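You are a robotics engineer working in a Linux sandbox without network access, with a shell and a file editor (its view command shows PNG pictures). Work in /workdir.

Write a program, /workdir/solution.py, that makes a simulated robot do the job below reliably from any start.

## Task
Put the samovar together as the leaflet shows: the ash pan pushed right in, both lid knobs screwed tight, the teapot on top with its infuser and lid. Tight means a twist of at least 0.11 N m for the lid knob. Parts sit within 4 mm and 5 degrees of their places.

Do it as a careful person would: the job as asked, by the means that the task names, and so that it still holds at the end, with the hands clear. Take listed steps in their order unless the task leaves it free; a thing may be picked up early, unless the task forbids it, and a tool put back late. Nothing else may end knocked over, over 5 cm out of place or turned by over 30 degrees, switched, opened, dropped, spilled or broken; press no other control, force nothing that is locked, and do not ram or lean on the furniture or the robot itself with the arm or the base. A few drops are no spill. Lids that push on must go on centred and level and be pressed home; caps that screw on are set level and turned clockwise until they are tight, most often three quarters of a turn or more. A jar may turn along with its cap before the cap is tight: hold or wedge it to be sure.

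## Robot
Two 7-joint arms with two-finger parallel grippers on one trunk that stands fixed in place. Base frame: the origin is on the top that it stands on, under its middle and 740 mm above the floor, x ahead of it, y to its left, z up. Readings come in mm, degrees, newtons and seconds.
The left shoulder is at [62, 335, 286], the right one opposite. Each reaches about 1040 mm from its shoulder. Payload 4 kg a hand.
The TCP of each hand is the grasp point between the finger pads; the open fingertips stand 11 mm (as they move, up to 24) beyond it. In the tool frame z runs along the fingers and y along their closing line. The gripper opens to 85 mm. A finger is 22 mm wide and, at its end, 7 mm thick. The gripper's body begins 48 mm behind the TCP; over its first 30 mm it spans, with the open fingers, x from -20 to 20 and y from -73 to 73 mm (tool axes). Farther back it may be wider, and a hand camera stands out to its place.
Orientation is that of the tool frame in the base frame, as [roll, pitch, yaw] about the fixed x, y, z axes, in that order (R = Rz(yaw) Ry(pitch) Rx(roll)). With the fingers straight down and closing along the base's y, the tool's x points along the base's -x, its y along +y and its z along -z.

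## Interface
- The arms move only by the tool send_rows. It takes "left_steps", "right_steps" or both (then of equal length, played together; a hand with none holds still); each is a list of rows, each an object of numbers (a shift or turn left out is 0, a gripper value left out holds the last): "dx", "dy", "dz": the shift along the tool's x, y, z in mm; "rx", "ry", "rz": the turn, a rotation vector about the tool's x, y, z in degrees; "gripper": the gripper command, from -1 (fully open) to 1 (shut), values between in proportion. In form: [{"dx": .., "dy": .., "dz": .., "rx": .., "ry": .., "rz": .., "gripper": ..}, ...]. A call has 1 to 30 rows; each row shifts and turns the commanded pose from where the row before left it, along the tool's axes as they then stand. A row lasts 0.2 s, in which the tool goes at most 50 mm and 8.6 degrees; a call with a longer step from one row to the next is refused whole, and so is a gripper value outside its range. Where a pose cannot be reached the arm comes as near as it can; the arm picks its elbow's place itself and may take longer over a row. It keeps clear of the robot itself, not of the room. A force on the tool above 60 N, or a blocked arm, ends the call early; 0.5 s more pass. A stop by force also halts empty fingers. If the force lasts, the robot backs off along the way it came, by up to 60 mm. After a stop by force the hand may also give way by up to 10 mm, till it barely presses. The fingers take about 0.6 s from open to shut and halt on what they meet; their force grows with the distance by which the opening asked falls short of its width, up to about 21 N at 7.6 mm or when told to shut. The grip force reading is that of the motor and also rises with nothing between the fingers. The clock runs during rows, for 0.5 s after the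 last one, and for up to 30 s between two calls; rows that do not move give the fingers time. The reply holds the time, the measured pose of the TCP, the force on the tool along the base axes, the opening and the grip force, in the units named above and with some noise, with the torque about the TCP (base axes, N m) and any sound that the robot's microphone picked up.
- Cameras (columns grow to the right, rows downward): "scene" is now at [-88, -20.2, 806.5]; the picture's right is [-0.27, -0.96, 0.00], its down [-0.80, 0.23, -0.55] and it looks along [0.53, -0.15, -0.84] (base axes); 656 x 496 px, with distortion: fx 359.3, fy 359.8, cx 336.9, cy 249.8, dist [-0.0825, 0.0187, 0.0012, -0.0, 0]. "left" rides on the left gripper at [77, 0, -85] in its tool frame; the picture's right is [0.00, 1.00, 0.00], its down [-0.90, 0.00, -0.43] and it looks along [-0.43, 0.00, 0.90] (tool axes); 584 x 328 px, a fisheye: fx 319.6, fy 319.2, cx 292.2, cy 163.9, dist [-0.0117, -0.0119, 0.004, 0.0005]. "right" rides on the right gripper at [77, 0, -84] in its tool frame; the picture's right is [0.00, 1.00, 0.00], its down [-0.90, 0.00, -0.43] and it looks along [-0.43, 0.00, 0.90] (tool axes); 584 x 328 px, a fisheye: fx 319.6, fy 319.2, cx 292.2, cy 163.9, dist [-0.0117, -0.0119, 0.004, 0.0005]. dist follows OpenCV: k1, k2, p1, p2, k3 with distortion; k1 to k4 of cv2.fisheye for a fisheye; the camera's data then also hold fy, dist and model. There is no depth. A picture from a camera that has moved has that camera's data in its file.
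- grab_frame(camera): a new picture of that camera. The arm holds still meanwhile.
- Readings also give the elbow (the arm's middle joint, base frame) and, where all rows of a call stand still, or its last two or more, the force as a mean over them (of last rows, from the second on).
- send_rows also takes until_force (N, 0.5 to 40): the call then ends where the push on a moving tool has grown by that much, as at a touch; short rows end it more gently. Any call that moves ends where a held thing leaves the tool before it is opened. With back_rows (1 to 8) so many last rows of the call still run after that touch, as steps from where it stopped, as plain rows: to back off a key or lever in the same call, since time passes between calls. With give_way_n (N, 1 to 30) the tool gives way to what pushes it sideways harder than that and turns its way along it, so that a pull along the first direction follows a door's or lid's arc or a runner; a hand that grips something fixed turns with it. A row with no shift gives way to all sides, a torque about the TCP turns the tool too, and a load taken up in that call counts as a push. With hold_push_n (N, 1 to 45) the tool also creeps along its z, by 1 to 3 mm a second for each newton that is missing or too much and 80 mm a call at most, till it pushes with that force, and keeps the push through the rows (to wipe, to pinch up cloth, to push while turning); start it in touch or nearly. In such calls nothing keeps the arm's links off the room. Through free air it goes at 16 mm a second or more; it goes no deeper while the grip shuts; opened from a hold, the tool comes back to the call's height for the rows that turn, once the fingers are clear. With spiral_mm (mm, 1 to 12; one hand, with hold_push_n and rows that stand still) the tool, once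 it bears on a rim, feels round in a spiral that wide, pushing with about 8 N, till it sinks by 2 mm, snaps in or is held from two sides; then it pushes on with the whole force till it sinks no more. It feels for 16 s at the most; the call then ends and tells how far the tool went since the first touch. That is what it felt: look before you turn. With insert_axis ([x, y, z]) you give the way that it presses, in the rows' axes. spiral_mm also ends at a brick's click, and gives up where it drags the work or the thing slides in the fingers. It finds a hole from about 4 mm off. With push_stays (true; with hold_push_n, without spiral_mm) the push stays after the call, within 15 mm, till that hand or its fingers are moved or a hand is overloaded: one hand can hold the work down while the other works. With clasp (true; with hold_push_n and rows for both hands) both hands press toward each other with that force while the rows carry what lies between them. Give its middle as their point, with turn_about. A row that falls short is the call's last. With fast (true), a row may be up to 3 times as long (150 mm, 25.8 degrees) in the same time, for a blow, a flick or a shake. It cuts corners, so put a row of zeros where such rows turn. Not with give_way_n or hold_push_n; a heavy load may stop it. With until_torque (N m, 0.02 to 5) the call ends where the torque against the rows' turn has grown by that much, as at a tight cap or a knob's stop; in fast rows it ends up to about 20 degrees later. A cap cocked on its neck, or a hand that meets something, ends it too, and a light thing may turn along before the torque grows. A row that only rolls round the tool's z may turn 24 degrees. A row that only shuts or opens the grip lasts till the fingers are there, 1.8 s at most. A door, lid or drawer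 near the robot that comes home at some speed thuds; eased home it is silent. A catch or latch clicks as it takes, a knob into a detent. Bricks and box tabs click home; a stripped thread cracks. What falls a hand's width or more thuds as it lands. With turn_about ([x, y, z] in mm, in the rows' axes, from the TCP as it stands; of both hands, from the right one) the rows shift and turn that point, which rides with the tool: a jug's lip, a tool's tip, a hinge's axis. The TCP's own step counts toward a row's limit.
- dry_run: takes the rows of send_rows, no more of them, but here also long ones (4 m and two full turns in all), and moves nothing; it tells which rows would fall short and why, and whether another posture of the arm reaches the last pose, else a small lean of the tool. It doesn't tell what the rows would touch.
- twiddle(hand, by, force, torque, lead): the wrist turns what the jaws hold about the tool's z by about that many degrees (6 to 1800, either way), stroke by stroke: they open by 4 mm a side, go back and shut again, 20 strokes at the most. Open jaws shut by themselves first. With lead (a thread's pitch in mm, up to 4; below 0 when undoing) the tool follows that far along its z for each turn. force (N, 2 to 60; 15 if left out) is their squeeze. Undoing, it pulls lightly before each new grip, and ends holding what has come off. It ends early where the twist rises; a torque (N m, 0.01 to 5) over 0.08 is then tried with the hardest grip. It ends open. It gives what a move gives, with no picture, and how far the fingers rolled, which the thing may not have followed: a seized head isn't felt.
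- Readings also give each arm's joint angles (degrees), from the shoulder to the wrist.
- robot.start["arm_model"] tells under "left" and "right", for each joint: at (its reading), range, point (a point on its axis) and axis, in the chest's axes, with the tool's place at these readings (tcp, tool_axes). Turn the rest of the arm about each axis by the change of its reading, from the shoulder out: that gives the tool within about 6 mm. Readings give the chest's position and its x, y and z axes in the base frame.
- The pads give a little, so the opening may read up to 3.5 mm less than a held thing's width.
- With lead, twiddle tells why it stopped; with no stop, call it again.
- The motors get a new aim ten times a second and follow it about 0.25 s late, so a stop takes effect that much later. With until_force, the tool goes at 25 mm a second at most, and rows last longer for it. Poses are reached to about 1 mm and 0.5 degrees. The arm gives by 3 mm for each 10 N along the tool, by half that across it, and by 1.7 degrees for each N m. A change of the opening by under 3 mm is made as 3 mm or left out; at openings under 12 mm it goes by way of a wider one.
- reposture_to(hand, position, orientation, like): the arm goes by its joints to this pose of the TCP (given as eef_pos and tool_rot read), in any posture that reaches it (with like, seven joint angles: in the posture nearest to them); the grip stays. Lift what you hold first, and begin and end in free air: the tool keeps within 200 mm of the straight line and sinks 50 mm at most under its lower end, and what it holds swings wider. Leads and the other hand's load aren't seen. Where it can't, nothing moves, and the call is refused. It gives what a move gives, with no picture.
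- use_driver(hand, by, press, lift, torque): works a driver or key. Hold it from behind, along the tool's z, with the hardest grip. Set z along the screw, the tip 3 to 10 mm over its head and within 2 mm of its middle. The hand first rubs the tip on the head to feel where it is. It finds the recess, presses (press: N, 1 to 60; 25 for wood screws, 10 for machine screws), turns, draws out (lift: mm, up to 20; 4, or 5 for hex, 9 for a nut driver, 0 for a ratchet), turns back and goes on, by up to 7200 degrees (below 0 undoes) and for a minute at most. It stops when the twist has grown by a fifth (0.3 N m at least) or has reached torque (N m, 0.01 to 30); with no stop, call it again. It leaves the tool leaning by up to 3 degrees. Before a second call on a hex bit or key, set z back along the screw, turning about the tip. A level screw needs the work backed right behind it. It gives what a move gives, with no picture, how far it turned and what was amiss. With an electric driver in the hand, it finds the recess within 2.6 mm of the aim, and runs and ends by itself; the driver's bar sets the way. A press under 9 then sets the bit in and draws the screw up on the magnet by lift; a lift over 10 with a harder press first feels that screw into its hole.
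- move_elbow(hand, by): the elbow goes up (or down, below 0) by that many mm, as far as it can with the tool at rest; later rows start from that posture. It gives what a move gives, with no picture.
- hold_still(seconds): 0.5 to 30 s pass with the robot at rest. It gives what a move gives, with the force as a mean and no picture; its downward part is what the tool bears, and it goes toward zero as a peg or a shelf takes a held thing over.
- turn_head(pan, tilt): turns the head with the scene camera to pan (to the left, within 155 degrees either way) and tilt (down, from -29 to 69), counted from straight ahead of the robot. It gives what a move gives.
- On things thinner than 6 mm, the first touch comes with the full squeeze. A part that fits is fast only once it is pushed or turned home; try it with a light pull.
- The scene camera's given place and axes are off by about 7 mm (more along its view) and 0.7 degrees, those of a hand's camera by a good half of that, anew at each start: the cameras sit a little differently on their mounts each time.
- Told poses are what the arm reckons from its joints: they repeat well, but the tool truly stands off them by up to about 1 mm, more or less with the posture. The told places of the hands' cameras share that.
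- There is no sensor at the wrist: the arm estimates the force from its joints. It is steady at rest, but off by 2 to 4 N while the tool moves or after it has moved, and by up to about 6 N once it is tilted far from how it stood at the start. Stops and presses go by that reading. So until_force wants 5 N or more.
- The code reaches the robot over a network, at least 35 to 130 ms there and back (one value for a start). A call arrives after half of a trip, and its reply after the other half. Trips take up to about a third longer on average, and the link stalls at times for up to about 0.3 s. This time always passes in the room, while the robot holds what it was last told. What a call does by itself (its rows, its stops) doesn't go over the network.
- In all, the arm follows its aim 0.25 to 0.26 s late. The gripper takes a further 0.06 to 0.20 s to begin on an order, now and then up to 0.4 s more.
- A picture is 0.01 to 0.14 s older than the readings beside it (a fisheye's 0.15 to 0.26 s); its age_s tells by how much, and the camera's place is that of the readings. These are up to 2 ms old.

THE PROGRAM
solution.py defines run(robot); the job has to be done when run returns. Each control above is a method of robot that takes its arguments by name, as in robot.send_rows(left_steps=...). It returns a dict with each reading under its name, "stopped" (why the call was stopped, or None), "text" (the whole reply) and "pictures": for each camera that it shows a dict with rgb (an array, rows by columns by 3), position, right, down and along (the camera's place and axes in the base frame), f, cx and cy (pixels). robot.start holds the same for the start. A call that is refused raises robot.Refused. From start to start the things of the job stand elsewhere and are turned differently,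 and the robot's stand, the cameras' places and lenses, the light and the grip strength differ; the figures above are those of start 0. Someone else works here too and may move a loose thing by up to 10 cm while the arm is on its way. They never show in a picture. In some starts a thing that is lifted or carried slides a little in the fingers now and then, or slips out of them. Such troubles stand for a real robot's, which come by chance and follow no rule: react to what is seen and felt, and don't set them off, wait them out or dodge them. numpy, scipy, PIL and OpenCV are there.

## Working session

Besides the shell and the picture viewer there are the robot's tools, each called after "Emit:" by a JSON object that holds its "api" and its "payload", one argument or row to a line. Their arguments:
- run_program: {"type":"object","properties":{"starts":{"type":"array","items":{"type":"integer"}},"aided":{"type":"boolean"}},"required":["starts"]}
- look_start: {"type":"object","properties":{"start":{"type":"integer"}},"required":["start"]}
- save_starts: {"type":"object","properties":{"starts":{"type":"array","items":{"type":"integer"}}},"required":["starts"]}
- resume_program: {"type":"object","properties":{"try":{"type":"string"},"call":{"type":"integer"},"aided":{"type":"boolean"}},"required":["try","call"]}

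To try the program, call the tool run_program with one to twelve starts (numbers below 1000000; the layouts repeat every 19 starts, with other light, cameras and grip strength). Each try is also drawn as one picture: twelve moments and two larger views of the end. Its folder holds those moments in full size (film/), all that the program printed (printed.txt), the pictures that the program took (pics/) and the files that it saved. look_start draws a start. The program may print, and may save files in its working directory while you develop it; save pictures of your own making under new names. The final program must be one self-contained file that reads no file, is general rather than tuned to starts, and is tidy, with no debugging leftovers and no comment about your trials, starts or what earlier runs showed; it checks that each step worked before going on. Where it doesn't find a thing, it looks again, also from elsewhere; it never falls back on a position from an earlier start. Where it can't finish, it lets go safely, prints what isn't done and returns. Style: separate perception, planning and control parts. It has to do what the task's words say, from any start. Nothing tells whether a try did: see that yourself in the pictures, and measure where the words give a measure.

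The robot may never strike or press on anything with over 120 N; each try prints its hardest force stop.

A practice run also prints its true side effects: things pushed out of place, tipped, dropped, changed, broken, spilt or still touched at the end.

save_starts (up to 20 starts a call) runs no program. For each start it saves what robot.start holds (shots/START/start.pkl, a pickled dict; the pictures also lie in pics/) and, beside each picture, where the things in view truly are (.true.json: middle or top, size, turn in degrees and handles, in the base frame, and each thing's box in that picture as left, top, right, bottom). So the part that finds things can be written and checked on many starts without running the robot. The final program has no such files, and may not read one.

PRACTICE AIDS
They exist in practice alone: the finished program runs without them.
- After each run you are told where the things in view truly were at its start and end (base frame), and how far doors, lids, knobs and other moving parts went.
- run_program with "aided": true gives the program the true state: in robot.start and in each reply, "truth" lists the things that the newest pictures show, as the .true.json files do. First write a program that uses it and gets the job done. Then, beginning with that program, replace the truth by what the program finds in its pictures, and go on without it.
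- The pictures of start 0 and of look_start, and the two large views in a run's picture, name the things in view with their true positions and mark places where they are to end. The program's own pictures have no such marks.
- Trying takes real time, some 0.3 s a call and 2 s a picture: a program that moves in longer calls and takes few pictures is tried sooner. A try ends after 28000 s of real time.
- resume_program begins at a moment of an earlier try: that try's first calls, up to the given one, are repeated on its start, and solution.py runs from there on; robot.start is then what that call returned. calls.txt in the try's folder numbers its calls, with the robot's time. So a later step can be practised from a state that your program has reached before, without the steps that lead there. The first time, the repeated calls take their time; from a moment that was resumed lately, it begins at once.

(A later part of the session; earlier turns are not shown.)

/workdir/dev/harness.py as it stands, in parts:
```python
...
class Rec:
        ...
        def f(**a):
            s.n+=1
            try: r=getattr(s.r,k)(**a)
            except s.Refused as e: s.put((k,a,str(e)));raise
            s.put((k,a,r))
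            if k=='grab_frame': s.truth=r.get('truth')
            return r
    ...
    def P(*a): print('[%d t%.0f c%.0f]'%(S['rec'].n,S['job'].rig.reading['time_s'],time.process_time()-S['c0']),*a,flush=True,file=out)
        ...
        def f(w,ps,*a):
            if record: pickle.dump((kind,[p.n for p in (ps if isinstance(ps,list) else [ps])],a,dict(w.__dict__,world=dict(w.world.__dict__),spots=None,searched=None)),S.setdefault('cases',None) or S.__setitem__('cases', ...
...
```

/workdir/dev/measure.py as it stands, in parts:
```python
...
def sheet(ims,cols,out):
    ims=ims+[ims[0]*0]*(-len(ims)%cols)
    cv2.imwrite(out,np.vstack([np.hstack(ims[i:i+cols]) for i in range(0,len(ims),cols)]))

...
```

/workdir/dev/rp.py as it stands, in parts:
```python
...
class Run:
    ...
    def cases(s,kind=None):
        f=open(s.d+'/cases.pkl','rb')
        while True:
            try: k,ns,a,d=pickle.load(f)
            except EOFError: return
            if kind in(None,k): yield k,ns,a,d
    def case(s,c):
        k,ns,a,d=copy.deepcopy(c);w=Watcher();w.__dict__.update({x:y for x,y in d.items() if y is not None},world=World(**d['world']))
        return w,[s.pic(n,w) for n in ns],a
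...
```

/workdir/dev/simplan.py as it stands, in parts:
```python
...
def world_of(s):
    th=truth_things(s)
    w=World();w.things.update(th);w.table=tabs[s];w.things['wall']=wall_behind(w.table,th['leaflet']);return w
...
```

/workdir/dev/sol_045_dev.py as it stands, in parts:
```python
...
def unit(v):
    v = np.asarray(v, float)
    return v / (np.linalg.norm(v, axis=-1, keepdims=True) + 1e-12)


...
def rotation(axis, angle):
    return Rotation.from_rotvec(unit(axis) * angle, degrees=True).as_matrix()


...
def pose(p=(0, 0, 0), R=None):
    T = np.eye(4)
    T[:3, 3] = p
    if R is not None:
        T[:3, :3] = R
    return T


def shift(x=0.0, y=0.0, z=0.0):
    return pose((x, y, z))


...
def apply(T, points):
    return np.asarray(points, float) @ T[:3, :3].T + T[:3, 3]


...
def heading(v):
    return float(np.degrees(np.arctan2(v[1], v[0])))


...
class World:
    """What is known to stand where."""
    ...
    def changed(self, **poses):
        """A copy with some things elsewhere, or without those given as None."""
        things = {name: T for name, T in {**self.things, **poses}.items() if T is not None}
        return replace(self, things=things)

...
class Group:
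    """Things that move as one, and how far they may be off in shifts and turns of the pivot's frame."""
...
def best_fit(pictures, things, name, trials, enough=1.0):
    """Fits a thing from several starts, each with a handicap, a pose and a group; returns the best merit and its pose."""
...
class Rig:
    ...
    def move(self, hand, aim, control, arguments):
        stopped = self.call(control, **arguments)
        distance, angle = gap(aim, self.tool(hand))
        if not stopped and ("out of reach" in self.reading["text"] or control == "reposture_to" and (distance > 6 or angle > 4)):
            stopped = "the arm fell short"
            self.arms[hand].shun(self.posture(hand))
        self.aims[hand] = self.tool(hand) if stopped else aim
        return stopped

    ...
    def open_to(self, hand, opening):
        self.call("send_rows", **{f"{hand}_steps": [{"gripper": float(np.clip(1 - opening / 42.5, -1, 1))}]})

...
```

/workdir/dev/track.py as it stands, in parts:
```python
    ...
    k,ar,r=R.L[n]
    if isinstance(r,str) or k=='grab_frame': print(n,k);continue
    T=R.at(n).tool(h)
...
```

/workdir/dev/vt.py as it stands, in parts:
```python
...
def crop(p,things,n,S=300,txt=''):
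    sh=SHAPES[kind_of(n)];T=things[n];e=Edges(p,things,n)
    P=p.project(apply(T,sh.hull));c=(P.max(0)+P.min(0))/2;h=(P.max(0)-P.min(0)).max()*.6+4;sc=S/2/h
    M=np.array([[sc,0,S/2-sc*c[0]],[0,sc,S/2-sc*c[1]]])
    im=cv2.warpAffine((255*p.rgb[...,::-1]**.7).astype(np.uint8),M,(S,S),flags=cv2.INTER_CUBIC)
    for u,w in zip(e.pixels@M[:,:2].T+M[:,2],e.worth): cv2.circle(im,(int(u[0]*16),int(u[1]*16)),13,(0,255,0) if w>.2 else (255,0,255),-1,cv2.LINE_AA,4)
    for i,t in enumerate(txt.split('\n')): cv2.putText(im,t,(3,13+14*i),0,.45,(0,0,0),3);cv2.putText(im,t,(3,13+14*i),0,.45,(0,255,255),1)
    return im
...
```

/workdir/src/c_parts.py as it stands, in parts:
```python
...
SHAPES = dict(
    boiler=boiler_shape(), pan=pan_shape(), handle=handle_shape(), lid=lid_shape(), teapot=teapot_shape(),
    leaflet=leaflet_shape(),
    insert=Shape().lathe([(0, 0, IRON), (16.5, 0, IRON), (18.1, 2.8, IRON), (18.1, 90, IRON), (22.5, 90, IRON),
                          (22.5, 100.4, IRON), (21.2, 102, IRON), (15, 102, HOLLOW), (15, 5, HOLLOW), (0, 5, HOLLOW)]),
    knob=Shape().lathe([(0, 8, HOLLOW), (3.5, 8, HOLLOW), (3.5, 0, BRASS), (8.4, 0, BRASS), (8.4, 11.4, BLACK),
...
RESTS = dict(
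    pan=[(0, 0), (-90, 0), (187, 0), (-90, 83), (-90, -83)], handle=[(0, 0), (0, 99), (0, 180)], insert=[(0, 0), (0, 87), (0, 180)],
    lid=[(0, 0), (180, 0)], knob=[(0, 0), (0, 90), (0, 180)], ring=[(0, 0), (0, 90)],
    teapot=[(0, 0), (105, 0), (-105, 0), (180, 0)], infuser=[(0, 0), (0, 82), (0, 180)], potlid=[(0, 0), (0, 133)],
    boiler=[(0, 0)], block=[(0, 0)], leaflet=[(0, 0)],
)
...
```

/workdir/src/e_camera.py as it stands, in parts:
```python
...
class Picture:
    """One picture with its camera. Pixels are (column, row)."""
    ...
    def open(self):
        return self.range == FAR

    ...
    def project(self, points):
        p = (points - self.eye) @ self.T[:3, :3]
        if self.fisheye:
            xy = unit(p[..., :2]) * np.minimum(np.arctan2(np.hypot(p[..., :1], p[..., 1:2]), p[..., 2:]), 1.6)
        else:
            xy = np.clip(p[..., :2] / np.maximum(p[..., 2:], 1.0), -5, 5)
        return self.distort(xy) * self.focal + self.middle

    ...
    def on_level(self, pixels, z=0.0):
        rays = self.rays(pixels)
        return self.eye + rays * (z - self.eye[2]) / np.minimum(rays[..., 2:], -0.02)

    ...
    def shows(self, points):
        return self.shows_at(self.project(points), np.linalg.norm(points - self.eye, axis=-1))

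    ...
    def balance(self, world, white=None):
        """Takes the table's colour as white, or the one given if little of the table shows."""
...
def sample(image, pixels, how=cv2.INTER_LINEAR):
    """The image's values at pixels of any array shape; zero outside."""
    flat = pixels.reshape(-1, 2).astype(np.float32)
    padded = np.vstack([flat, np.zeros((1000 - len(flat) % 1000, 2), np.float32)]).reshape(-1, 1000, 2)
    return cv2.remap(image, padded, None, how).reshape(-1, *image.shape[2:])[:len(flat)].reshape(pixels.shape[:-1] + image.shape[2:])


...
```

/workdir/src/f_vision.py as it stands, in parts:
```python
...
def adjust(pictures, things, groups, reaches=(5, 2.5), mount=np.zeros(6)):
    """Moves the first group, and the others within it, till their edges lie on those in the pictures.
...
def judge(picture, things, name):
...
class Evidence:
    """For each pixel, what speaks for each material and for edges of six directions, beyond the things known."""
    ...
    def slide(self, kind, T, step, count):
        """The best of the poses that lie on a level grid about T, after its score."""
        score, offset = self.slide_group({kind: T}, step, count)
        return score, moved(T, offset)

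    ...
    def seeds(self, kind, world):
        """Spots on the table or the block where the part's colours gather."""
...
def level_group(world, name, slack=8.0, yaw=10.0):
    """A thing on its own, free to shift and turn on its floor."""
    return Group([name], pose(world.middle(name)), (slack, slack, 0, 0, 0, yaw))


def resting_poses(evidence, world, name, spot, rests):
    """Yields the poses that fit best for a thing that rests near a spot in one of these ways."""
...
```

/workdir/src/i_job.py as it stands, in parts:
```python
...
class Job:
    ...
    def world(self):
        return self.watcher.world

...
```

View /tmp/m.png

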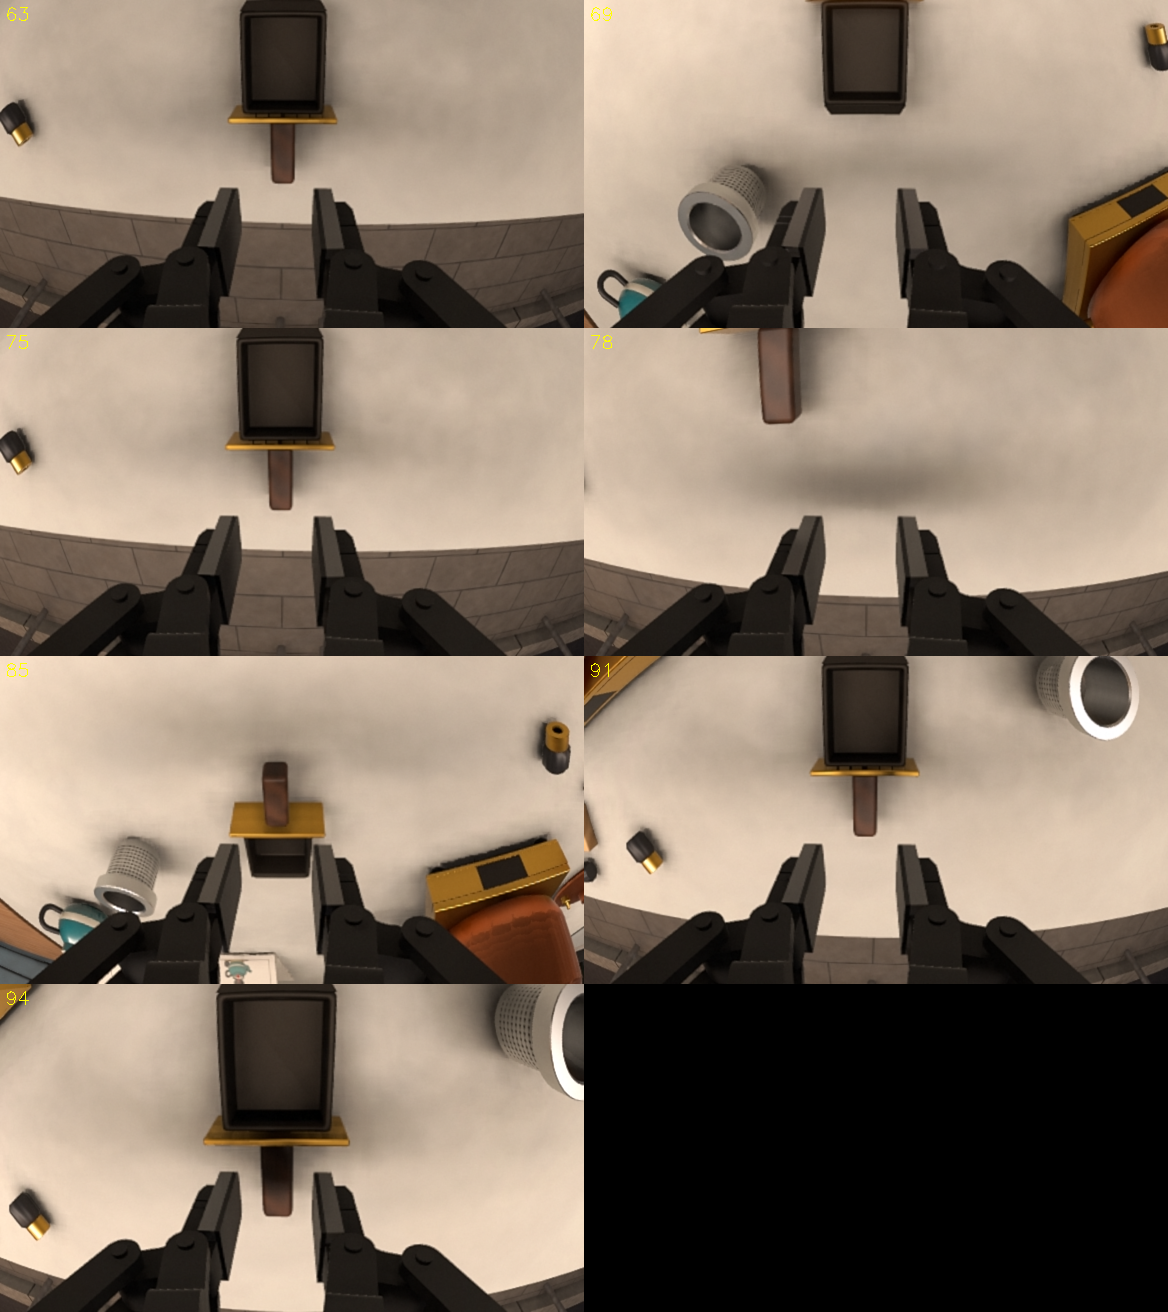

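```bash
cd /workdir && sed -n 150,463p src/f_vision.py
```

```text
    @property
    def refuted(self):
        """Colours count for little where little shows, as that lies in the shade or the glow of what hides the rest."""
        return self.edges * self.colours ** min(1, self.share / 0.6) < 0.35

    @property
    def found(self):
        return self.share > 0.35 and self.quality > 0.5 + 0.15 * (1 - self.share)


def pan_is_flipped(picture, things):
    """Whether a picture shows the pan's plain bottom where its shaded hollow should be, or the other way round."""
    T, eye = things["pan"], picture.eye
    facing = unit(eye - apply(T, (0, 30, 10))) @ T[:3, 2]
    grid = np.mgrid[-17:18, 12:52, 1:2].reshape(3, -1).T
    points = apply(T, grid * (1, 1, 20.8 if facing > 0 else 0.3))
    seen = picture.shows(points) & (cast_all(things, eye, unit(points - eye))[0] > np.linalg.norm(points - eye, axis=1) - 2)
    if seen.mean() < 0.5 or abs(facing) < 0.3 or picture.pixel_size(T[:3, 3]) > 0.8:
        return False
    shade = np.log(sample(cv2.GaussianBlur(picture.rgb.mean(2), (0, 0), 1), picture.project(points[seen])) + 0.02)
    unevenness = np.std(shade - grid[seen] @ np.linalg.lstsq(grid[seen], shade, rcond=None)[0])
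    return unevenness < 0.08 if facing > 0 else unevenness > 0.17


def judge(picture, things, name):
    faces, edges = Faces(picture, things, name), Edges(picture, things, name)
    if len(faces.points) < 10 or len(edges.points) < 10:
        return Verdict(0.0, 0.0, 0.0)
    offsets, strengths = edges.matches(2.0)
    support = np.minimum(2 * strengths, 1) * np.exp(-0.5 * (offsets / 1.2) ** 2)
    colours = suits(sample(picture.tints, faces.pixels), faces.material)
    if name == "pan" and pan_is_flipped(picture, things):
        colours = 0.6 * colours
    return Verdict(faces.share, np.average(support.max(1), weights=edges.worth), colours.mean(), faces.area)


def judge_together(picture, things, names):
    verdicts = np.array([astuple(judge(picture, things, name)) for name in names])
    alone = {name: things[name] for name in names}
    whole = sum(Faces(picture.unmasked(), alone, name).area for name in names)
    area = verdicts[:, 3]
    return Verdict(area.sum() / (whole + 1), *np.average(verdicts[:, 1:3], 0, area), area.sum())


def best_fit(pictures, things, name, trials, enough=1.0):
    """Fits a thing from several starts, each with a handicap, a pose and a group; returns the best merit and its pose."""
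    best = -1.0, None
    for handicap, T, group in trials:
        if best[0] < enough - handicap:
            fitted = adjust(pictures, {**things, name: T}, [group], (7, 3, 2))
            verdicts = [judge(picture, fitted, name) for picture in pictures]
            merit = np.average([each.quality for each in verdicts], weights=[each.share + 1e-3 for each in verdicts]) - handicap
            best = max(best, (merit, fitted[name]), key=first)
    return best


def edge_maps(picture):
    """For each of six directions and each pixel, what speaks for an edge."""
    smooth = cv2.GaussianBlur(picture.rgb, (0, 0), 0.7)
    dx, dy = (cv2.Sobel(smooth, -1, *way, scale=1 / 8) / (smooth.mean(2, keepdims=True) + 0.2) for way in ((1, 0), (0, 1)))
    steps = [np.abs(dx * np.cos(a) + dy * np.sin(a)).max(2) for a in np.arange(6, dtype=np.float32) * np.pi / 6]
    return np.array([cv2.GaussianBlur(np.clip(18 * (step - across) - 0.2, 0, 1.3), (0, 0), 0.8) - 0.25
                     for step, across in zip(steps, steps[3:] + steps[:3])])


def shift_to_pads(pictures):
    """The shift of a hand's camera, in its own frame, with which the pads are where its pictures show them."""
    picture, edges = pictures[0], PadEdges(pictures[0])
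    maps = np.sum([edge_maps(each) for each in pictures], 0)
    shifts = np.mgrid[-10:10.1:0.8, -10:10.1:0.8, -15:15.1:1.5].reshape(3, -1).T
    pixels = picture.project(edges.points - (shifts @ picture.T[:3, :3].T)[:, None])
    scores = sum(sample(maps[i], pixels[:, edges.direction == i]).sum(1) for i in range(6))
    return pose(shifts[scores.argmax()])


SEEDS = dict(boiler=2, lid=2, infuser=8, knob=5, handle=5)


class Evidence:
    """For each pixel, what speaks for each material and for edges of six directions, beyond the things known."""

    def __init__(self, picture, world):
        self.picture = picture
        self.likely = np.array([likelihood(picture.tints, material) for material in range(ANY)])
        self.known = np.logaddexp(self.likely[TABLE], -2.5)
        T, half = world.table
        top = apply(T, np.mgrid[-1:1:40j, -1:1:40j, 0:1].reshape(3, -1).T * [*(half - 8), 0])
        self.clear = picture.open & picture.silhouette([top])
        self.steps, self.stack = edge_maps(picture), None
        for name, T in in_sight(world.things):
            self.explain(name, T)

    def explain(self, name, T):
        covered = self.picture.outline_of(SHAPES[kind_of(name)], T, 1)
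        if name == "block":
            self.known[covered] = np.logaddexp(self.likely[WOOD][covered], -2.5)
            self.steps[:, covered] *= 0.5
        else:
            self.clear &= ~covered
        self.stack = None

    def set_against(self, things):
        """Takes these things as the backdrop before which a part may show."""
        picture, (rows, columns) = self.picture, np.indices(self.clear.shape).reshape(2, -1)
        depth, material, _, owner = cast_all(things, picture.eye, picture.rays(np.c_[columns, rows].astype(float)))
        depth, material, owner = (each.reshape(self.clear.shape) for each in (depth, np.minimum(material, HOLLOW), owner))
        self.known = np.logaddexp(np.take_along_axis(self.likely, material[None], 0)[0], -2.5)
        self.steps[:, ndimage.morphological_gradient(depth + 100 * material, 5) > 15] = 0
        self.clear, self.stack = self.clear | picture.open & (owner != ""), None

    def at(self, channels, pixels):
        if self.stack is None:
            self.stack = np.concatenate([np.clip((self.likely - self.known) / 2, -1, 1), self.steps]) * self.clear
            self.stack[[STEEL, CREAM]] = 0
            self.stack[:, [0, -1]] = self.stack[:, :, [0, -1]] = 0
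        height, width = self.clear.shape
        columns, rows = (np.clip(pixels[..., i] + 0.5, 0, end - 1).astype(np.int32) for i, end in enumerate((width, height)))
        return self.stack.ravel()[(channels * height + rows) * width + columns]

    def samples(self, things):
        """Points on the faces and edges of these things, what should show there, and how much that counts."""
        picture, samples = self.picture.unmasked(), []
        for name in things:
            faces = Faces(picture, things, name)
            edges, plain = Edges(picture, things, name, 1.5 * faces.step), faces.material < ANY
            samples += [(faces.points[plain], faces.material[plain], np.full(plain.sum(), faces.step ** 2)),
                        (edges.points, ANY + edges.direction, 5 * edges.worth * faces.step)]
        return map(np.concatenate, zip(*samples))

    def outskirts(self, samovar):
        """The score of what stands out from the boiler's round body."""
        points, channels, weights = self.samples(samovar)
        beyond = np.linalg.norm((points - samovar["boiler"][:3, 3])[:, :2], axis=1) > 76
        return self.at(channels, self.picture.project(points)) @ (weights * beyond)

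    def slide_group(self, things, step, count):
        """The best of the shifts of these things that lie on a level grid, after its score."""
        picture, (points, channels, weights) = self.picture, self.samples(things)
        offsets = step * np.mgrid[-count:count + 1, -count:count + 1].reshape(2, -1).T
        pixels = picture.project(points)
        rates = np.array([(picture.project(points + axis) - pixels).ravel() for axis in (X, Y)])
        scores = self.at(channels, pixels + (offsets @ rates).reshape(len(offsets), -1, 2)) @ weights
        return scores.max(), np.append(offsets[scores.argmax()], 0)

    def slide(self, kind, T, step, count):
        """The best of the poses that lie on a level grid about T, after its score."""
        score, offset = self.slide_group({kind: T}, step, count)
        return score, moved(T, offset)

    def best_near(self, kind, rest, spot):
        """The best pose of a part that rests in that way near a spot on its floor, after its score."""
        shape, size, upright = SHAPES[kind], self.picture.pixel_size(spot), rest[0] % 180 == rest[1] % 180 == 0
        period = 360 if not upright else 0 if REPEATS[kind] == ROUND else 360 / REPEATS[kind]
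        span = 0.6 * shape.radius + 6
        step, bulky = max(1.3 * size, span / 10), upright and kind in ("boiler", "lid", "teapot")
        rounds = [(np.arange(0, period, 60 if bulky else 20), step, int(span / step) + 1), ([-7, 0, 7], step / 2.5, 4)]
        rounds += [(np.arange(0, period, 10), step / 6, 1)] * bulky + [([-3, 0, 3], step / 6, 3)]
        score, T = 0.0, resting(kind, rest, spot[0], spot[1], 0, spot[2])
        for yaws, step, count in rounds:
            about = pose(T[:3, 3] if bulky else apply(T, shape.centre))
            tries = [self.slide(kind, about @ turn(Z, yaw) @ inverse(about) @ T, step, count) for yaw in (yaws if period else [0])]
            score, T = max(tries, key=first)
            if score < 0:
                break
        return score, T

    def grounded(self, kind, T, floor):
        """The pose moved along the line of sight till the part touches that floor."""
        ray = apply(T, SHAPES[kind].centre) - self.picture.eye
        return moved(T, ray * (floor - apply(T, SHAPES[kind].hull)[:, 2].min()) / ray[2])

    def tip_to_fit(self, kind, T, floor):
        """Tips a part this way and that for as long as its score grows; returns the score and the pose."""
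        best, centre, size = (-np.inf, T), pose(SHAPES[kind].centre), self.picture.pixel_size(T[:3, 3])
        for angle in (12, 12, 8, 8, 5, 3):
            tipped = [best[1] @ centre @ turn(axis, sense * angle) @ inverse(centre) for axis in (X, Y, Z) for sense in (1, -1)]
            best = max([best] + [self.slide(kind, self.grounded(kind, each, floor), size, 4) for each in tipped], key=first)
        return best

    def seeds(self, kind, world):
        """Spots on the table or the block where the part's colours gather."""
        shape, (T, half), cell = SHAPES[kind], world.table, 4.0
        grid = apply(T, np.mgrid[-half[0]:half[0]:cell, -half[1]:half[1]:cell, 0:1].transpose(1, 2, 3, 0)[:, :, 0])
        grid[..., 2] = world.floor(grid)
        pixels = self.picture.project(grid + shape.centre[2] * Z)
        signs = np.maximum(0, np.max([self.at(material, pixels) for material in SIGNS[kind]], 0))
        busy = np.maximum(0, np.max([self.at(ANY + direction, pixels) for direction in range(6)], 0))
        signs, busy = (ndimage.gaussian_filter(each, shape.radius / cell / 3.5) for each in (signs, busy))
        signs *= np.minimum(1, 12 * busy)
        peaks = (signs == ndimage.maximum_filter(signs, int(1.5 * shape.radius / cell) | 1)) & (signs > 0.05)
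        return grid[peaks][np.argsort(-signs[peaks])]


def best_facing(evidences, world, boiler):
    """The boiler's pose, turned so that its tap and its plinth are where the pictures show them."""
    def score(T):
        return sum(each.outskirts(world.samovar(T)) * each.picture.pixel_size(T[:3, 3]) for each in evidences)

    return max((boiler @ turn(Z, yaw) for yaw in range(0, 360, 4)), key=score)


def turned_to_studs(pictures, lid):
    """The lid's pose, turned so that its studs are where the pictures show brass with edges on the smooth copper."""
    poses, scores = [lid @ turn(Z, yaw) for yaw in sorted(range(-90, 90, 2), key=abs)], 0.0
    marks = [(x + r * np.cos(a), r * np.sin(a), z) for x in (-STUD, STUD) for r, z in ((4.5, 14), (4.5, 20), (1, 26))
             for a in np.radians(range(0, 360, 45))]
    points = np.array([apply(T, marks) for T in poses])
    for picture in pictures:
        busy = cv2.GaussianBlur(edge_maps(picture).max(0) + 0.25, (0, 0), 2 / picture.pixel_size(lid[:3, 3]))
        brass = np.clip((likelihood(picture.tints, BRASS) - likelihood(picture.tints, COPPER)) / 2 + 0.3, 0, 1)
        scores += (sample(np.float32(busy * brass), picture.project(points)) * picture.shows(points)).mean(1)
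    return poses[scores.argmax()]


def level_group(world, name, slack=8.0, yaw=10.0):
    """A thing on its own, free to shift and turn on its floor."""
    return Group([name], pose(world.middle(name)), (slack, slack, 0, 0, 0, yaw))


def resting_poses(evidence, world, name, spot, rests):
    """Yields the poses that fit best for a thing that rests near a spot in one of these ways."""
    kind, picture = kind_of(name), evidence.picture
    for rest, floor in itertools.product(rests, world.floors_about(spot, 20)):
        score, T = evidence.best_near(kind, rest, picture.on_level(picture.project(spot), floor))
        about = pose(apply(T, SHAPES[kind].centre * Z))
        for flip in FLIPS.get(kind, [0]) if score > 0 else []:
            there = world.changed(**{name: about @ turn(Z, flip) @ inverse(about) @ T})
            fitted = adjust([picture], there.things, [level_group(there, name)], (4, 2))[name]
            yield turned_to_studs([picture], fitted) if kind == "lid" else fitted


def leaning_poses(evidence, world, name, spot):
    """Yields the poses that fit best for a part that lies anyhow near a spot."""
    kind = kind_of(name)
    rough = sorted((evidence.best_near(kind, rest, spot) for rest in RESTS[kind] + all_rests(kind)), key=first)[-6:]
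    for _, T in sorted((evidence.tip_to_fit(kind, T, spot[2]) for score, T in rough if score > 0), key=first)[-3:]:
        there = world.changed(**{name: T})
        yield adjust([evidence.picture], there.things, [Group([name], pose(there.middle(name)), (3, 3, 0.5, 4, 4, 4))], (5, 3, 2))[name]


def poses_on_samovar(picture, world, kind):
    """Yields the rough poses that fit best for a part that lies on the boiler or in it."""
    evidence, others = Evidence(picture, world), world.samovar()
    evidence.set_against(others)
    for rest, floor in itertools.product(RESTS[kind], [BOILER_TOP] + [MOAT[2]] * ("lid" not in (kind, *others))):
        spots = [apply(others["boiler"] @ turn(Z, angle), (46, 0, floor)) for angle in range(0, 360, 30)]
        for _, T in sorted((evidence.best_near(kind, rest, spot) for spot in spots), key=first)[-2:]:
            for each in T, evidence.tip_to_fit(kind, T, floor)[1]:
                if world.room(apply(each, SHAPES[kind].skin), 0.0) > -14:
                    yield each


def discover(picture, world, names, fallen=()):
    """Looks all over the table for these things, and returns the poses of those that it finds."""
    evidence, found, world = Evidence(picture, world), {}, world.changed()

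    def appraise(name, poses, handicap=0.0):
        for T in poses:
            verdict = judge(picture, {**world.things, name: T}, name)
            verdict.edges -= handicap
            if verdict.found and world.has_place(name, T):
                yield verdict.quality, T

    def candidates(name):
        kind, offers = kind_of(name), []
        spots = evidence.seeds(kind, world)[:SEEDS.get(kind, 3)]
        for spot in spots:
            offers += appraise(name, resting_poses(evidence, world, name, spot, RESTS[kind][:None if kind in (*fallen, "knob") else 1]))
        for spot in spots[:2] if kind in fallen and kind in GRIPS and picture.camera != "scene" else ():
            if all(quality < 0.72 for quality, _ in offers):
                offers += appraise(name, leaning_poses(evidence, world, name, spot), 0.08)
        return [(evidence.slide(kind, T, 0.0, 0)[0] * quality ** 2, name, T) for quality, T in offers]

    for batch in (["boiler"], ["lid", "block", "teapot"], ["ring", "potlid", "pan", "insert"], ["infuser", "knob", "handle"]):
        for _ in range(2):
            wanted = {kind_of(name): name for name in reversed(names) if kind_of(name) in batch and name not in found}
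            offers = sorted((offer for name in wanted.values() for offer in candidates(name)), key=first, reverse=True)
            for _, name, T in offers:
                if name not in found and world.has_place(name, T):
                    found[name] = world.things[name] = T
                    evidence.explain(name, T)
            if not offers:
                break
    return found


def find_leaflet(pictures, world):
    """Where the leaflet's rows of drawings match best: how many of the twelve do, and its pose."""
    panels = np.array([(x, y, 0) for y in (220, 131, 40) for x in (-147, -49, 49, 147)])
    hues = np.array([1, 1, 1, 1, 1, 1, 1, 1, -1, -1, 1, 1])
    marks = apply(LEAFLET_FACE, panels[:, None] + [(-8, -8, 0), (8, -8, 0), (0, 8, 0), (-44, 0, 0), (44, 0, 0)])
    layers = []
    for picture in pictures:
        shown = picture.open & ~np.any([picture.outline_of(SHAPES[kind_of(name)], T, 2) for name, T in in_sight(world.things)
                                        if name != "leaflet"], 0)
        layers.append(np.dstack([picture.tints[..., 0], suits(picture.tints, CREAM), shown]).astype(np.float32))

    def match(spots, R):
        scores = []
        for picture, layer in zip(pictures, layers):
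            red, paper, shown = np.moveaxis(sample(layer, picture.project(spots[:, None, None] + marks @ R.T)), -1, 0)
            ink = np.clip(hues * (red[..., :3].mean(-1) - red[..., 3:].mean(-1)) / (0.09 + 0.04 * hues), 0, 1)
            facing = (picture.eye - spots - R @ LEAFLET_FACE[:3, 3]) @ R @ LEAFLET_FACE[:3, 2] > 30
            scores.append((1.5 * ink * paper[..., 3:].min(-1) - 0.5) * shown.min(-1) * facing[:, None])
        total = np.sum(scores, (0, 2))
        return total.max(), np.max(scores, 0)[total.argmax()].sum(), pose(spots[total.argmax()], R)

    T, half = world.table
    back = np.mgrid[100 - half[0]:half[0] - 100:16, 0:half[1] - 60:16, 0:1].reshape(3, -1).T
    best = max((match(apply(T, back * side), T[:3, :3] @ rotation(Z, 90 - 90 * side + yaw))
                for side in (1, -1) for yaw in range(-42, 43, 6)), key=first)[2]
    near = np.mgrid[-20:21:4, -20:21:4, 0:1].reshape(3, -1).T + best[:3, 3]
    return max((match(near, best[:3, :3] @ rotation(Z, yaw)) for yaw in range(-6, 7)), key=first)[1:]
```

```bash
cd /workdir && cat > /tmp/a.py <<'EOF'
from rp import *
import f_vision as V
R=Run('051_start2002');ims=[]
for c in R.cases('review'):
    if c[1][0] not in (63,80): continue
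    w,ps,a=R.case(c);p=ps[0];world=w.world.changed(pan=None);ev=Evidence(p,world)
    T=adjust([p],w.world.things,[level_group(w.world,'pan',3,4)],(4,2))['pan']
    print(c[1],'prior',judge(p,{**world.things,'pan':T},'pan'),ev.slide('pan',T,0.,0)[0])
    for spot in ev.seeds('pan',world)[:3]:
        for T in resting_poses(ev,world,'pan',spot,RESTS['pan'][:1 if c[1][0]==63 else None]):
            v=judge(p,{**world.things,'pan':T},'pan')
            print(spot.round(),apply(T,SHAPES['pan'].centre).round(),T[:3,1].round(1),T[2,2].round(1),'%.2f %.2f %.2f'%(v.share,v.edges,v.colours),v.found,round(ev.slide('pan',T,0.,0)[0]))
EOF
dev/py /tmp/a.py
```

```text
[63] prior Verdict(share=0.9717813051146384, edges=np.float64(0.8309061975729188), colours=np.float32(0.9726472), area=np.float64(11773.757124056569)) 13449.201102024674
[615. 151.   0.] [597. 167.  14.] [ 0.8 -0.6  0. ] 1.0 0.76 0.66 0.96 True 10101
[615. 151.   0.] [581. 181.  14.] [-0.8  0.6  0. ] 1.0 0.17 0.00 0.78 False 1587
[80] prior Verdict(share=1.0, edges=np.float64(0.2110166814919644), colours=np.float32(0.3087329), area=353.0) -362.1624637171626
[538. 167.   0.] [558. 157.  14.] [-0.8  0.6  0. ] 1.0 1.00 0.81 0.85 True 699
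[538. 167.   0.] [566. 136.  14.] [ 0.7 -0.7 -0. ] 1.0 1.00 0.27 0.50 False -84
[538. 167.   0.] [536. 183.  52.] [-0. -0. -1.] -0.0 1.00 0.36 0.75 False 87
[538. 167.   0.] [531. 179.  52.] [-0. -0. -1.] 0.0 1.00 0.34 0.74 False 91
[538. 167.   0.] [557. 156.  13.] [-0.7  0.7 -0.1] -1.0 1.00 0.82 0.83 True 722
[538. 167.   0.] [561. 136.  13.] [ 0.7 -0.7 -0.1] -1.0 1.00 0.33 0.50 False 9
[538. 167.   0.] [543. 156.  28.] [-0.7  0.7 -0.1] -0.0 1.00 0.53 0.84 False 476
[538. 167.   0.] [559. 124.  28.] [ 0.6 -0.8 -0.1] 0.0 1.00 0.22 0.45 False -173
[538. 167.   0.] [544. 156.  28.] [-0.7  0.7 -0.1] 0.0 1.00 0.58 0.82 False 489
[538. 167.   0.] [563. 128.  28.] [ 0.7 -0.7 -0.1] -0.0 1.00 0.30 0.46 False -149
```

```bash
cd /workdir && cat runs/050_start2010/pics/160_left.json; cat dev/panset.py | head -40; sed -n 1,75p src/e_camera.py
```

```text
{"position": [648.1, 190.3, 144.1], "right": [0.8648, -0.5021, 0.0025], "down": [-0.4544, -0.7804, 0.4295], "along": [-0.2138, -0.3726, -0.903], "f": 319.6, "cx": 292.2, "cy": 163.9, "fy": 319.2, "dist": [-0.0117, -0.0119, 0.004, 0.0005], "model": "fisheye", "age_s": 0.154}from rp import *
import os
out=[]
for d in sorted(glob.glob('/workdir/runs/035_*')+glob.glob('/workdir/runs/034_*')+glob.glob('/workdir/runs/028_*')):
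    R=Run(os.path.basename(d))
    for c in R.cases('measure'):
        if c[2][0]!='pan' or 'pan' in c[3]['world']['fitted']: continue
        t=R.truth(c[1][-1],'pan')
        if not t: continue
        w,ps,a=R.case(c)
        try: w.measure(ps,'pan')
        except Trouble: continue
        T=w.world.things['pan'];t=t[0]
        if abs(angle_between(T[:3,2],Z)-t['tilt'])>10 or abs(wrap(heading(T[:3,0])-t['yaw']))>20 and abs(T[2,0])<.5: continue
        for p in ps:
            # texture within the tray's face
            facing=unit(p.eye-apply(T,(0,30,10)))@T[:3,2]
            z=20.8 if facing>0 else .3
            g=np.mgrid[-17:17.1:1,12:52:1,z:z+.1].reshape(3,-1).T;P=apply(T,g)
            rays=unit(P-p.eye);dep=SHAPES['pan'].cast(apply(inverse(T),p.eye),rays@T[:3,:3])[0]
            ok=p.shows(P)&(dep>np.linalg.norm(P-p.eye,axis=1)-2)
            if ok.sum()<200: continue
            v=np.log(sample(cv2.GaussianBlur(p.rgb.mean(2),(0,0),1.),p.project(P[ok]))+.02);A=np.c_[g[ok,:2],np.ones(ok.sum())]
            res=(v-A@np.linalg.lstsq(A,v)[0]).std()
            out.append((facing,res,t['tilt'],judge(p,w.world.things,'pan').quality))
out=np.array(out)
for m in (out[:,0]>.2,out[:,0]<-.2): print(m.sum(),np.percentile(out[m,1],[0,5,25,50,75,95,100]).round(3).tolist(),np.percentile(out[m,3],[0,5,25,50,75,95,100]))
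from d_body import *  # DEV

# ======================================================================================
# Perception
# ======================================================================================


FAR = 1e5


class Picture:
    """One picture with its camera. Pixels are (column, row)."""

    def __init__(self, camera, data, mount=np.eye(4)):
        axes = Rotation.from_matrix(np.column_stack([data["right"], data["down"], data["along"]])).as_matrix()
        self.camera, self.told = camera, pose(data["position"], axes)
        self.T = self.told @ mount
        self.focal, self.middle = np.array([data["f"], data.get("fy", data["f"])]), np.array([data["cx"], data["cy"]])
        self.fisheye, self.dist = data.get("model") == "fisheye", np.array(data.get("dist", np.zeros(5)), float)
        self.rgb = np.asarray(data["rgb"], np.float32) / 255
        self.range = np.zeros(self.rgb.shape[:2], np.float32)  # how far each pixel sees before the robot is in the way
        self.range[3:-3, 3:-3] = FAR
        self.white = self.tints = self.light = None
        self.tool = self.opening = None  # of the hand that carries the camera

    @property
    def eye(self):
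        return self.T[:3, 3]

    @property
    def open(self):
        return self.range == FAR

    def distort(self, xy):
        k, r2 = self.dist, np.sum(xy ** 2, -1, keepdims=True)
        if self.fisheye:
            return xy * (1 + r2 * (k[0] + r2 * (k[1] + r2 * (k[2] + r2 * k[3]))))
        r2, cross = np.minimum(r2, 2.5), 2 * xy[..., :1] * xy[..., 1:]
        return xy * (1 + r2 * (k[0] + r2 * (k[1] + r2 * k[4]))) + k[2:4] * cross + k[3:1:-1] * (r2 + 2 * xy ** 2)

    def project(self, points):
        p = (points - self.eye) @ self.T[:3, :3]
        if self.fisheye:
            xy = unit(p[..., :2]) * np.minimum(np.arctan2(np.hypot(p[..., :1], p[..., 1:2]), p[..., 2:]), 1.6)
        else:
            xy = np.clip(p[..., :2] / np.maximum(p[..., 2:], 1.0), -5, 5)
        return self.distort(xy) * self.focal + self.middle

    def rays(self, pixels):
        xy = seen = (pixels - self.middle) / self.focal
        for _ in range(8):
            xy = xy + seen - self.distort(xy)
        r = np.linalg.norm(xy, axis=-1, keepdims=True)
        p = np.concatenate([unit(xy) * np.sin(r), np.cos(r)] if self.fisheye else [xy, np.ones_like(r)], -1)
        return unit(p) @ self.T[:3, :3].T

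    def on_level(self, pixels, z=0.0):
        rays = self.rays(pixels)
        return self.eye + rays * (z - self.eye[2]) / np.minimum(rays[..., 2:], -0.02)

    def pixel_size(self, point):
        return np.linalg.norm(point - self.eye) / self.focal[0]

    def silhouette(self, lumps, grow=0):
        """A mask of what these convex sets of points cover."""
        mask = np.zeros(self.range.shape, np.uint8)
        for points in lumps:
            points = points[(points - self.eye) @ self.T[:3, 2] > 5]
            if len(points):
                cv2.fillConvexPoly(mask, cv2.convexHull(self.project(points).round().astype(np.int32)), 1)
        return cv2.dilate(mask, np.ones((2 * grow + 1,) * 2, np.uint8)) > 0

    def outline_of(self, shape, T, grow=0):
        return self.silhouette((apply(T, points) for points in shape.lumps()), grow)
```

```bash
cd /workdir && sed -n 75,135p src/e_camera.py; cat > dev/panpics.py <<'EOF'
# pan unevenness in saved hover pictures of unaided runs
from rp import *
import json,os
def load(f):
    d=json.load(open(f[:-4]+'.json'));d['rgb']=cv2.imread(f)[...,::-1];return Picture('left',d)
def uneven(p,T):
    facing=unit(p.eye-apply(T,(0,30,10)))@T[:3,2]
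    grid=np.mgrid[-17:18,12:52,1:2].reshape(3,-1).T;P=apply(T,grid*(1,1,20.8 if facing>0 else .3));ok=p.shows(P)
    raw=sample(cv2.GaussianBlur(p.rgb.mean(2),(0,0),1),p.project(P[ok]));s=np.log(raw+.02)
    return facing,np.std(s-grid[ok]@np.linalg.lstsq(grid[ok],s,rcond=None)[0]),raw.mean()
def fit(run,n,tab):
    p=load(f'/workdir/runs/{run}/pics/{n:03d}_left.png');w=World(table=tab);p.balance(w)
    spot=p.on_level(np.array([291.,108]),20)
    yaw=heading(p.T[:3,0])
    tr=[(0,pose([*spot[:2],0],rotation(Z,yaw))@shift(y=dy),Group(['pan'],pose(spot),(5,5,3,0,0,5))) for dy in range(-24,9,4)]
    m,T=best_fit([p],{},'pan',tr);return p,T
if __name__=='__main__':
  ims=[]
  for n in (102,121,124,137,139,144,147,160,162,174,177,189,191,220,222,243,245):
    p,T=fit('050_start2010',n,world_of(2010%19).table);v=judge(p,{'pan':T},'pan')
    print(n,'%.2f %.2f %.2f'%(v.share,v.edges,v.colours),np.round(uneven(p,T),3).tolist());ims.append(crop(p,{'pan':T},'pan',230,str(n)))
  sheet(ims,6)
EOF
dev/py dev/panpics.py
```

```text
    def hide_balls(self, balls):
        a = np.linspace(0, 2 * np.pi, 12, endpoint=False)[:, None]
        circle = np.cos(a) * X + np.sin(a) * Y
        for ball in balls:
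            way = ball[:3] - self.eye
            covered = self.silhouette([apply(frame(ball[:3], way, self.T[:3, 0]), (ball[3] + 8) * circle)])
            self.range[covered] = np.minimum(self.range[covered], np.linalg.norm(way) - ball[3])

    def hide_fingers(self):
        self.range[self.outline_of(fingers_shape(self.opening), self.tool, 3)] = 0

    def shows_at(self, pixels, depth):
        return sample(self.range, pixels, cv2.INTER_NEAREST) > depth

    def shows(self, points):
        return self.shows_at(self.project(points), np.linalg.norm(points - self.eye, axis=-1))

    def unmasked(self):
        twin = copy.copy(self)
        twin.range = np.full_like(self.range, FAR)
        return twin

    def balance(self, world, white=None):
        """Takes the table's colour as white, or the one given if little of the table shows."""
        pixels = np.mgrid[0:self.rgb.shape[1]:5, 0:self.rgb.shape[0]:5].reshape(2, -1).T.astype(float)
        points, smooth = self.on_level(pixels), cv2.GaussianBlur(self.rgb, (0, 0), 0.7)
        bare = (world.inside_table(points) > 20) & self.shows(points)
        bare[bare] = cast_all(world.things, self.eye, self.rays(pixels[bare]))[1] == TABLE
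        if bare.sum() > 150 or white is None:
            white = table_white(sample(smooth, pixels[bare] if bare.sum() > 150 else pixels))
        self.white, self.tints = white, tints(smooth, white).astype(np.float32)
        self.light = cv2.GaussianBlur((self.rgb * 0.75 / white.mean()).astype(np.float32) ** 2.2, (0, 0), 0.6)


def in_sight(things):
    return [(name, T) for name, T in things.items() if name not in ("head", "wall")]


def cast_all(things, eye, rays):
    """Distance, material, normal and owner of the first surface that each ray meets."""
    depth, material = eye[2] / np.maximum(-rays[:, 2], 1e-3), np.full(len(rays), TABLE)
    normal, owner = np.tile(Z, (len(rays), 1)), np.full(len(rays), "", object)
    for name, T in in_sight(things):
        d, m, n = SHAPES[kind_of(name)].cast(apply(inverse(T), eye), rays @ T[:3, :3])
        nearer = d < depth
        depth[nearer], material[nearer], normal[nearer], owner[nearer] = d[nearer], m[nearer], n[nearer] @ T[:3, :3].T, name
    return depth, material, normal, owner


def sample(image, pixels, how=cv2.INTER_LINEAR):
    """The image's values at pixels of any array shape; zero outside."""
    flat = pixels.reshape(-1, 2).astype(np.float32)
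    padded = np.vstack([flat, np.zeros((1000 - len(flat) % 1000, 2), np.float32)]).reshape(-1, 1000, 2)
    return cv2.remap(image, padded, None, how).reshape(-1, *image.shape[2:])[:len(flat)].reshape(pixels.shape[:-1] + image.shape[2:])


def burnt(values):
    return np.clip((values - 0.93) / 0.06, 0, 1)

Traceback (most recent call last):
  File "/workdir/dev/panpics.py", line 20, in <module>
    p,T=fit('050_start2010',n,world_of(2010%19).table);v=judge(p,{'pan':T},'pan')
                              ^^^^^^^^
NameError: name 'world_of' is not defined
```

View /tmp/m.png

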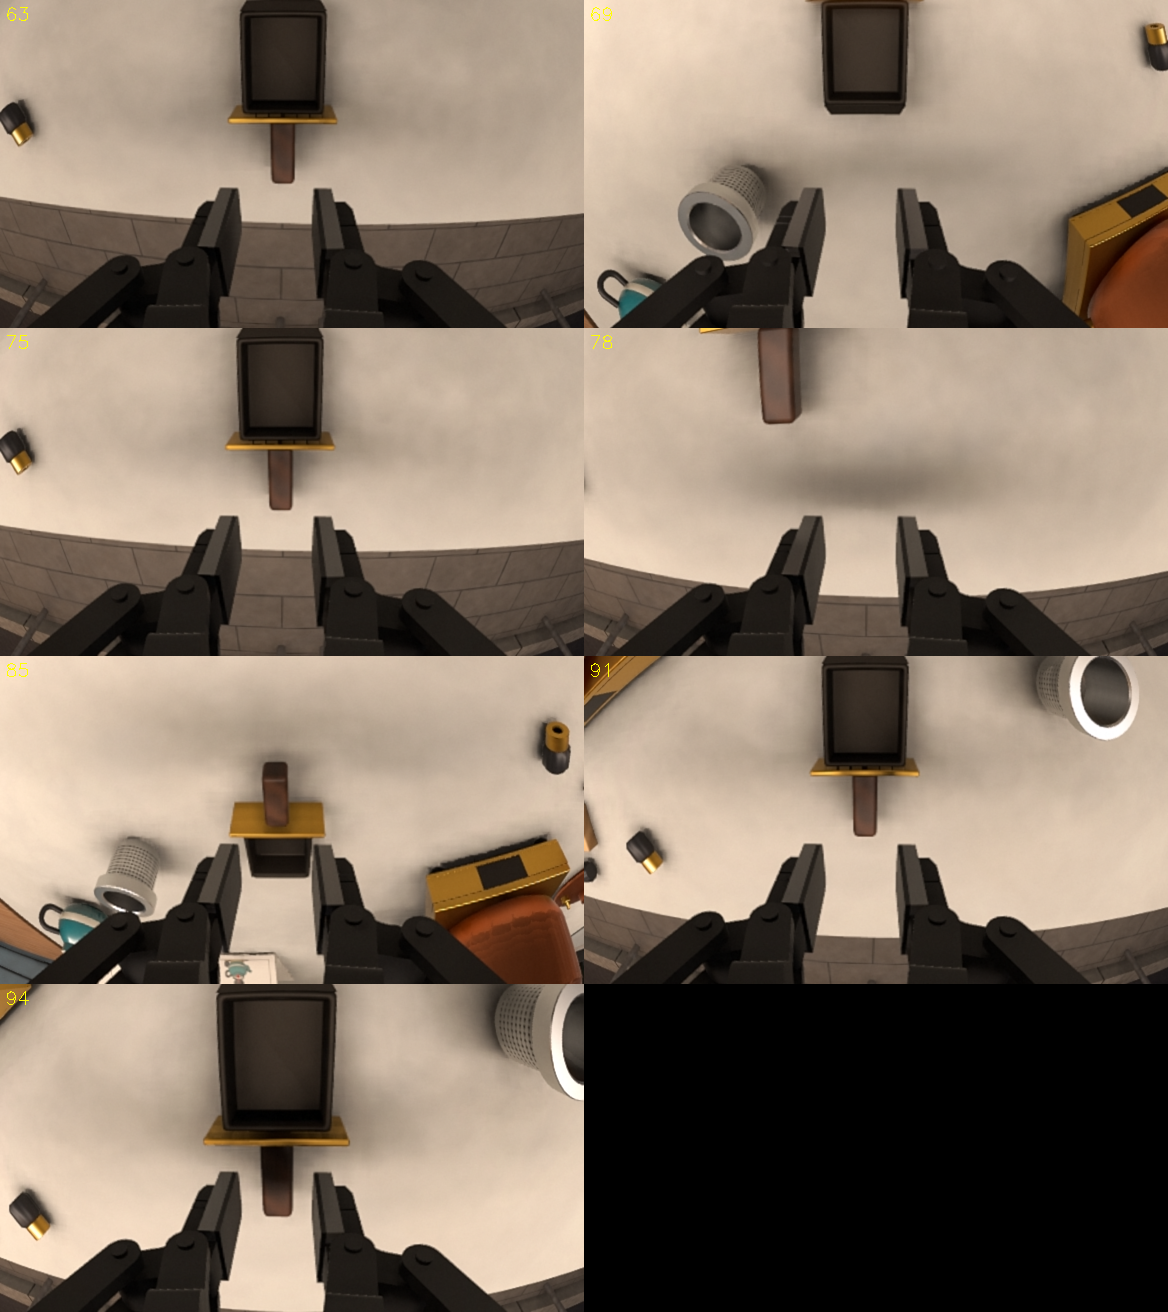

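```bash
cd /workdir && sed -i "s/world_of(2010%19).table/W.world.table/; s/return Picture('left',d)/return Picture('left',d,W.mounts['left'])/; s/^import json,os/import json,os\nW=Run('051_start2010').watcher(100)/" dev/panpics.py && dev/py dev/panpics.py; cat runs/050_start2010/printed.txt; sed -n 128,230p runs/050_start2010/calls.txt | sed 's/send_rows/R/;s/reposture_to/P/;s/grab_frame/G/;s/ s / /' | tr '\n' ';'
```

```text
102 1.00 0.80 0.99 [0.986, 0.169, 0.171]
121 1.00 0.82 0.99 [0.986, 0.16, 0.16]
124 1.00 0.73 0.98 [0.972, 0.252, 0.141]
137 1.00 0.75 0.97 [0.975, 0.258, 0.128]
139 1.00 0.79 0.99 [0.986, 0.157, 0.158]
144 1.00 0.76 0.99 [0.985, 0.162, 0.154]
147 1.00 0.74 0.97 [0.973, 0.267, 0.122]
160 1.00 0.75 0.97 [0.974, 0.278, 0.107]
162 1.00 0.78 0.97 [0.985, 0.163, 0.133]
174 1.00 0.80 0.98 [0.986, 0.163, 0.139]
177 1.00 0.75 0.98 [0.971, 0.273, 0.102]
189 1.00 0.77 0.97 [0.973, 0.315, 0.108]
191 1.00 0.80 0.98 [0.986, 0.178, 0.128]
220 1.00 0.75 0.96 [0.973, 0.293, 0.142]
222 1.00 0.78 0.98 [0.985, 0.163, 0.158]
243 1.00 0.74 0.96 [0.972, 0.301, 0.148]
245 1.00 0.75 0.99 [0.984, 0.167, 0.162]
Trouble: the pan is not where it was
Trouble: the pan lies otherwise than planned
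Trouble: the pan is not where it was
Trouble: the pan lies otherwise than planned
Trouble: the pan is not where it was
Trouble: the pan lies otherwise than planned
Trouble: stopped (right hand): the held thing left the tool; the commanded pose is now the measured one
Trouble: the knob 1 has gone
The samovar is assembled.
128 373.9 R;129 375.0 R;130 376.2 R;131 377.3 R;132 381.1 P;133 381.2 G;134 382.6 R;135 385.3 R;136 386.4 R;137 387.6 R;138 387.7 G;139 388.7 R;140 388.7 G;141 388.9 G;142 419.6 R;143 421.9 P;144 424.4 P;145 424.5 G;146 426.5 G;147 457.3 R;148 459.8 P;149 462.0 P;150 462.1 G;151 463.1 R;152 464.7 R;153 464.7 G;154 465.6 R;155 466.9 R;156 468.3 R;157 469.4 R;158 470.6 R;159 472.9 P;160 472.9 G;161 474.3 R;162 476.9 R;163 477.9 R;164 479.0 R;165 479.1 G;166 480.1 R;167 480.1 G;168 480.2 G;169 511.0 R;170 514.5 P;171 518.0 P;172 521.4 P;173 521.5 G;174 524.0 G;175 554.7 R;176 558.3 P;177 561.7 P;178 565.2 P;179 565.3 G;180 566.3 R;181 567.9 R;182 568.0 G;183 568.8 R;184 570.4 R;185 571.5 R;186 572.9 R;187 574.2 R;188 576.9 P;189 576.9 G;190 578.2 R;191 580.8 R;192 581.7 R;193 582.9 R;194 582.9 G;195 583.9 R;196 584.0 G;197 584.1 G;198 614.9 R;199 615.7 P;200 615.8 G;201 617.0 R;202 618.6 R;203 618.6 G;204 619.5 R;205 621.0 R;206 622.0 R;207 623.9 R;208 625.1 R;209 625.9 P;210 626.0 G;211 627.3 R;212 630.0 R;213 630.9 R;214 632.2 R;215 632.3 G;216 634.0 R;217 634.1 G;218 634.2 G;219 668.0 P;220 671.8 P;221 675.5 P;222 679.2 P;223 680.0 R;224 683.4 P;225 686.7 P;226 690.1 P;227 690.1 G;228 691.3 R;229 692.8 R;230 692.9 G;
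```

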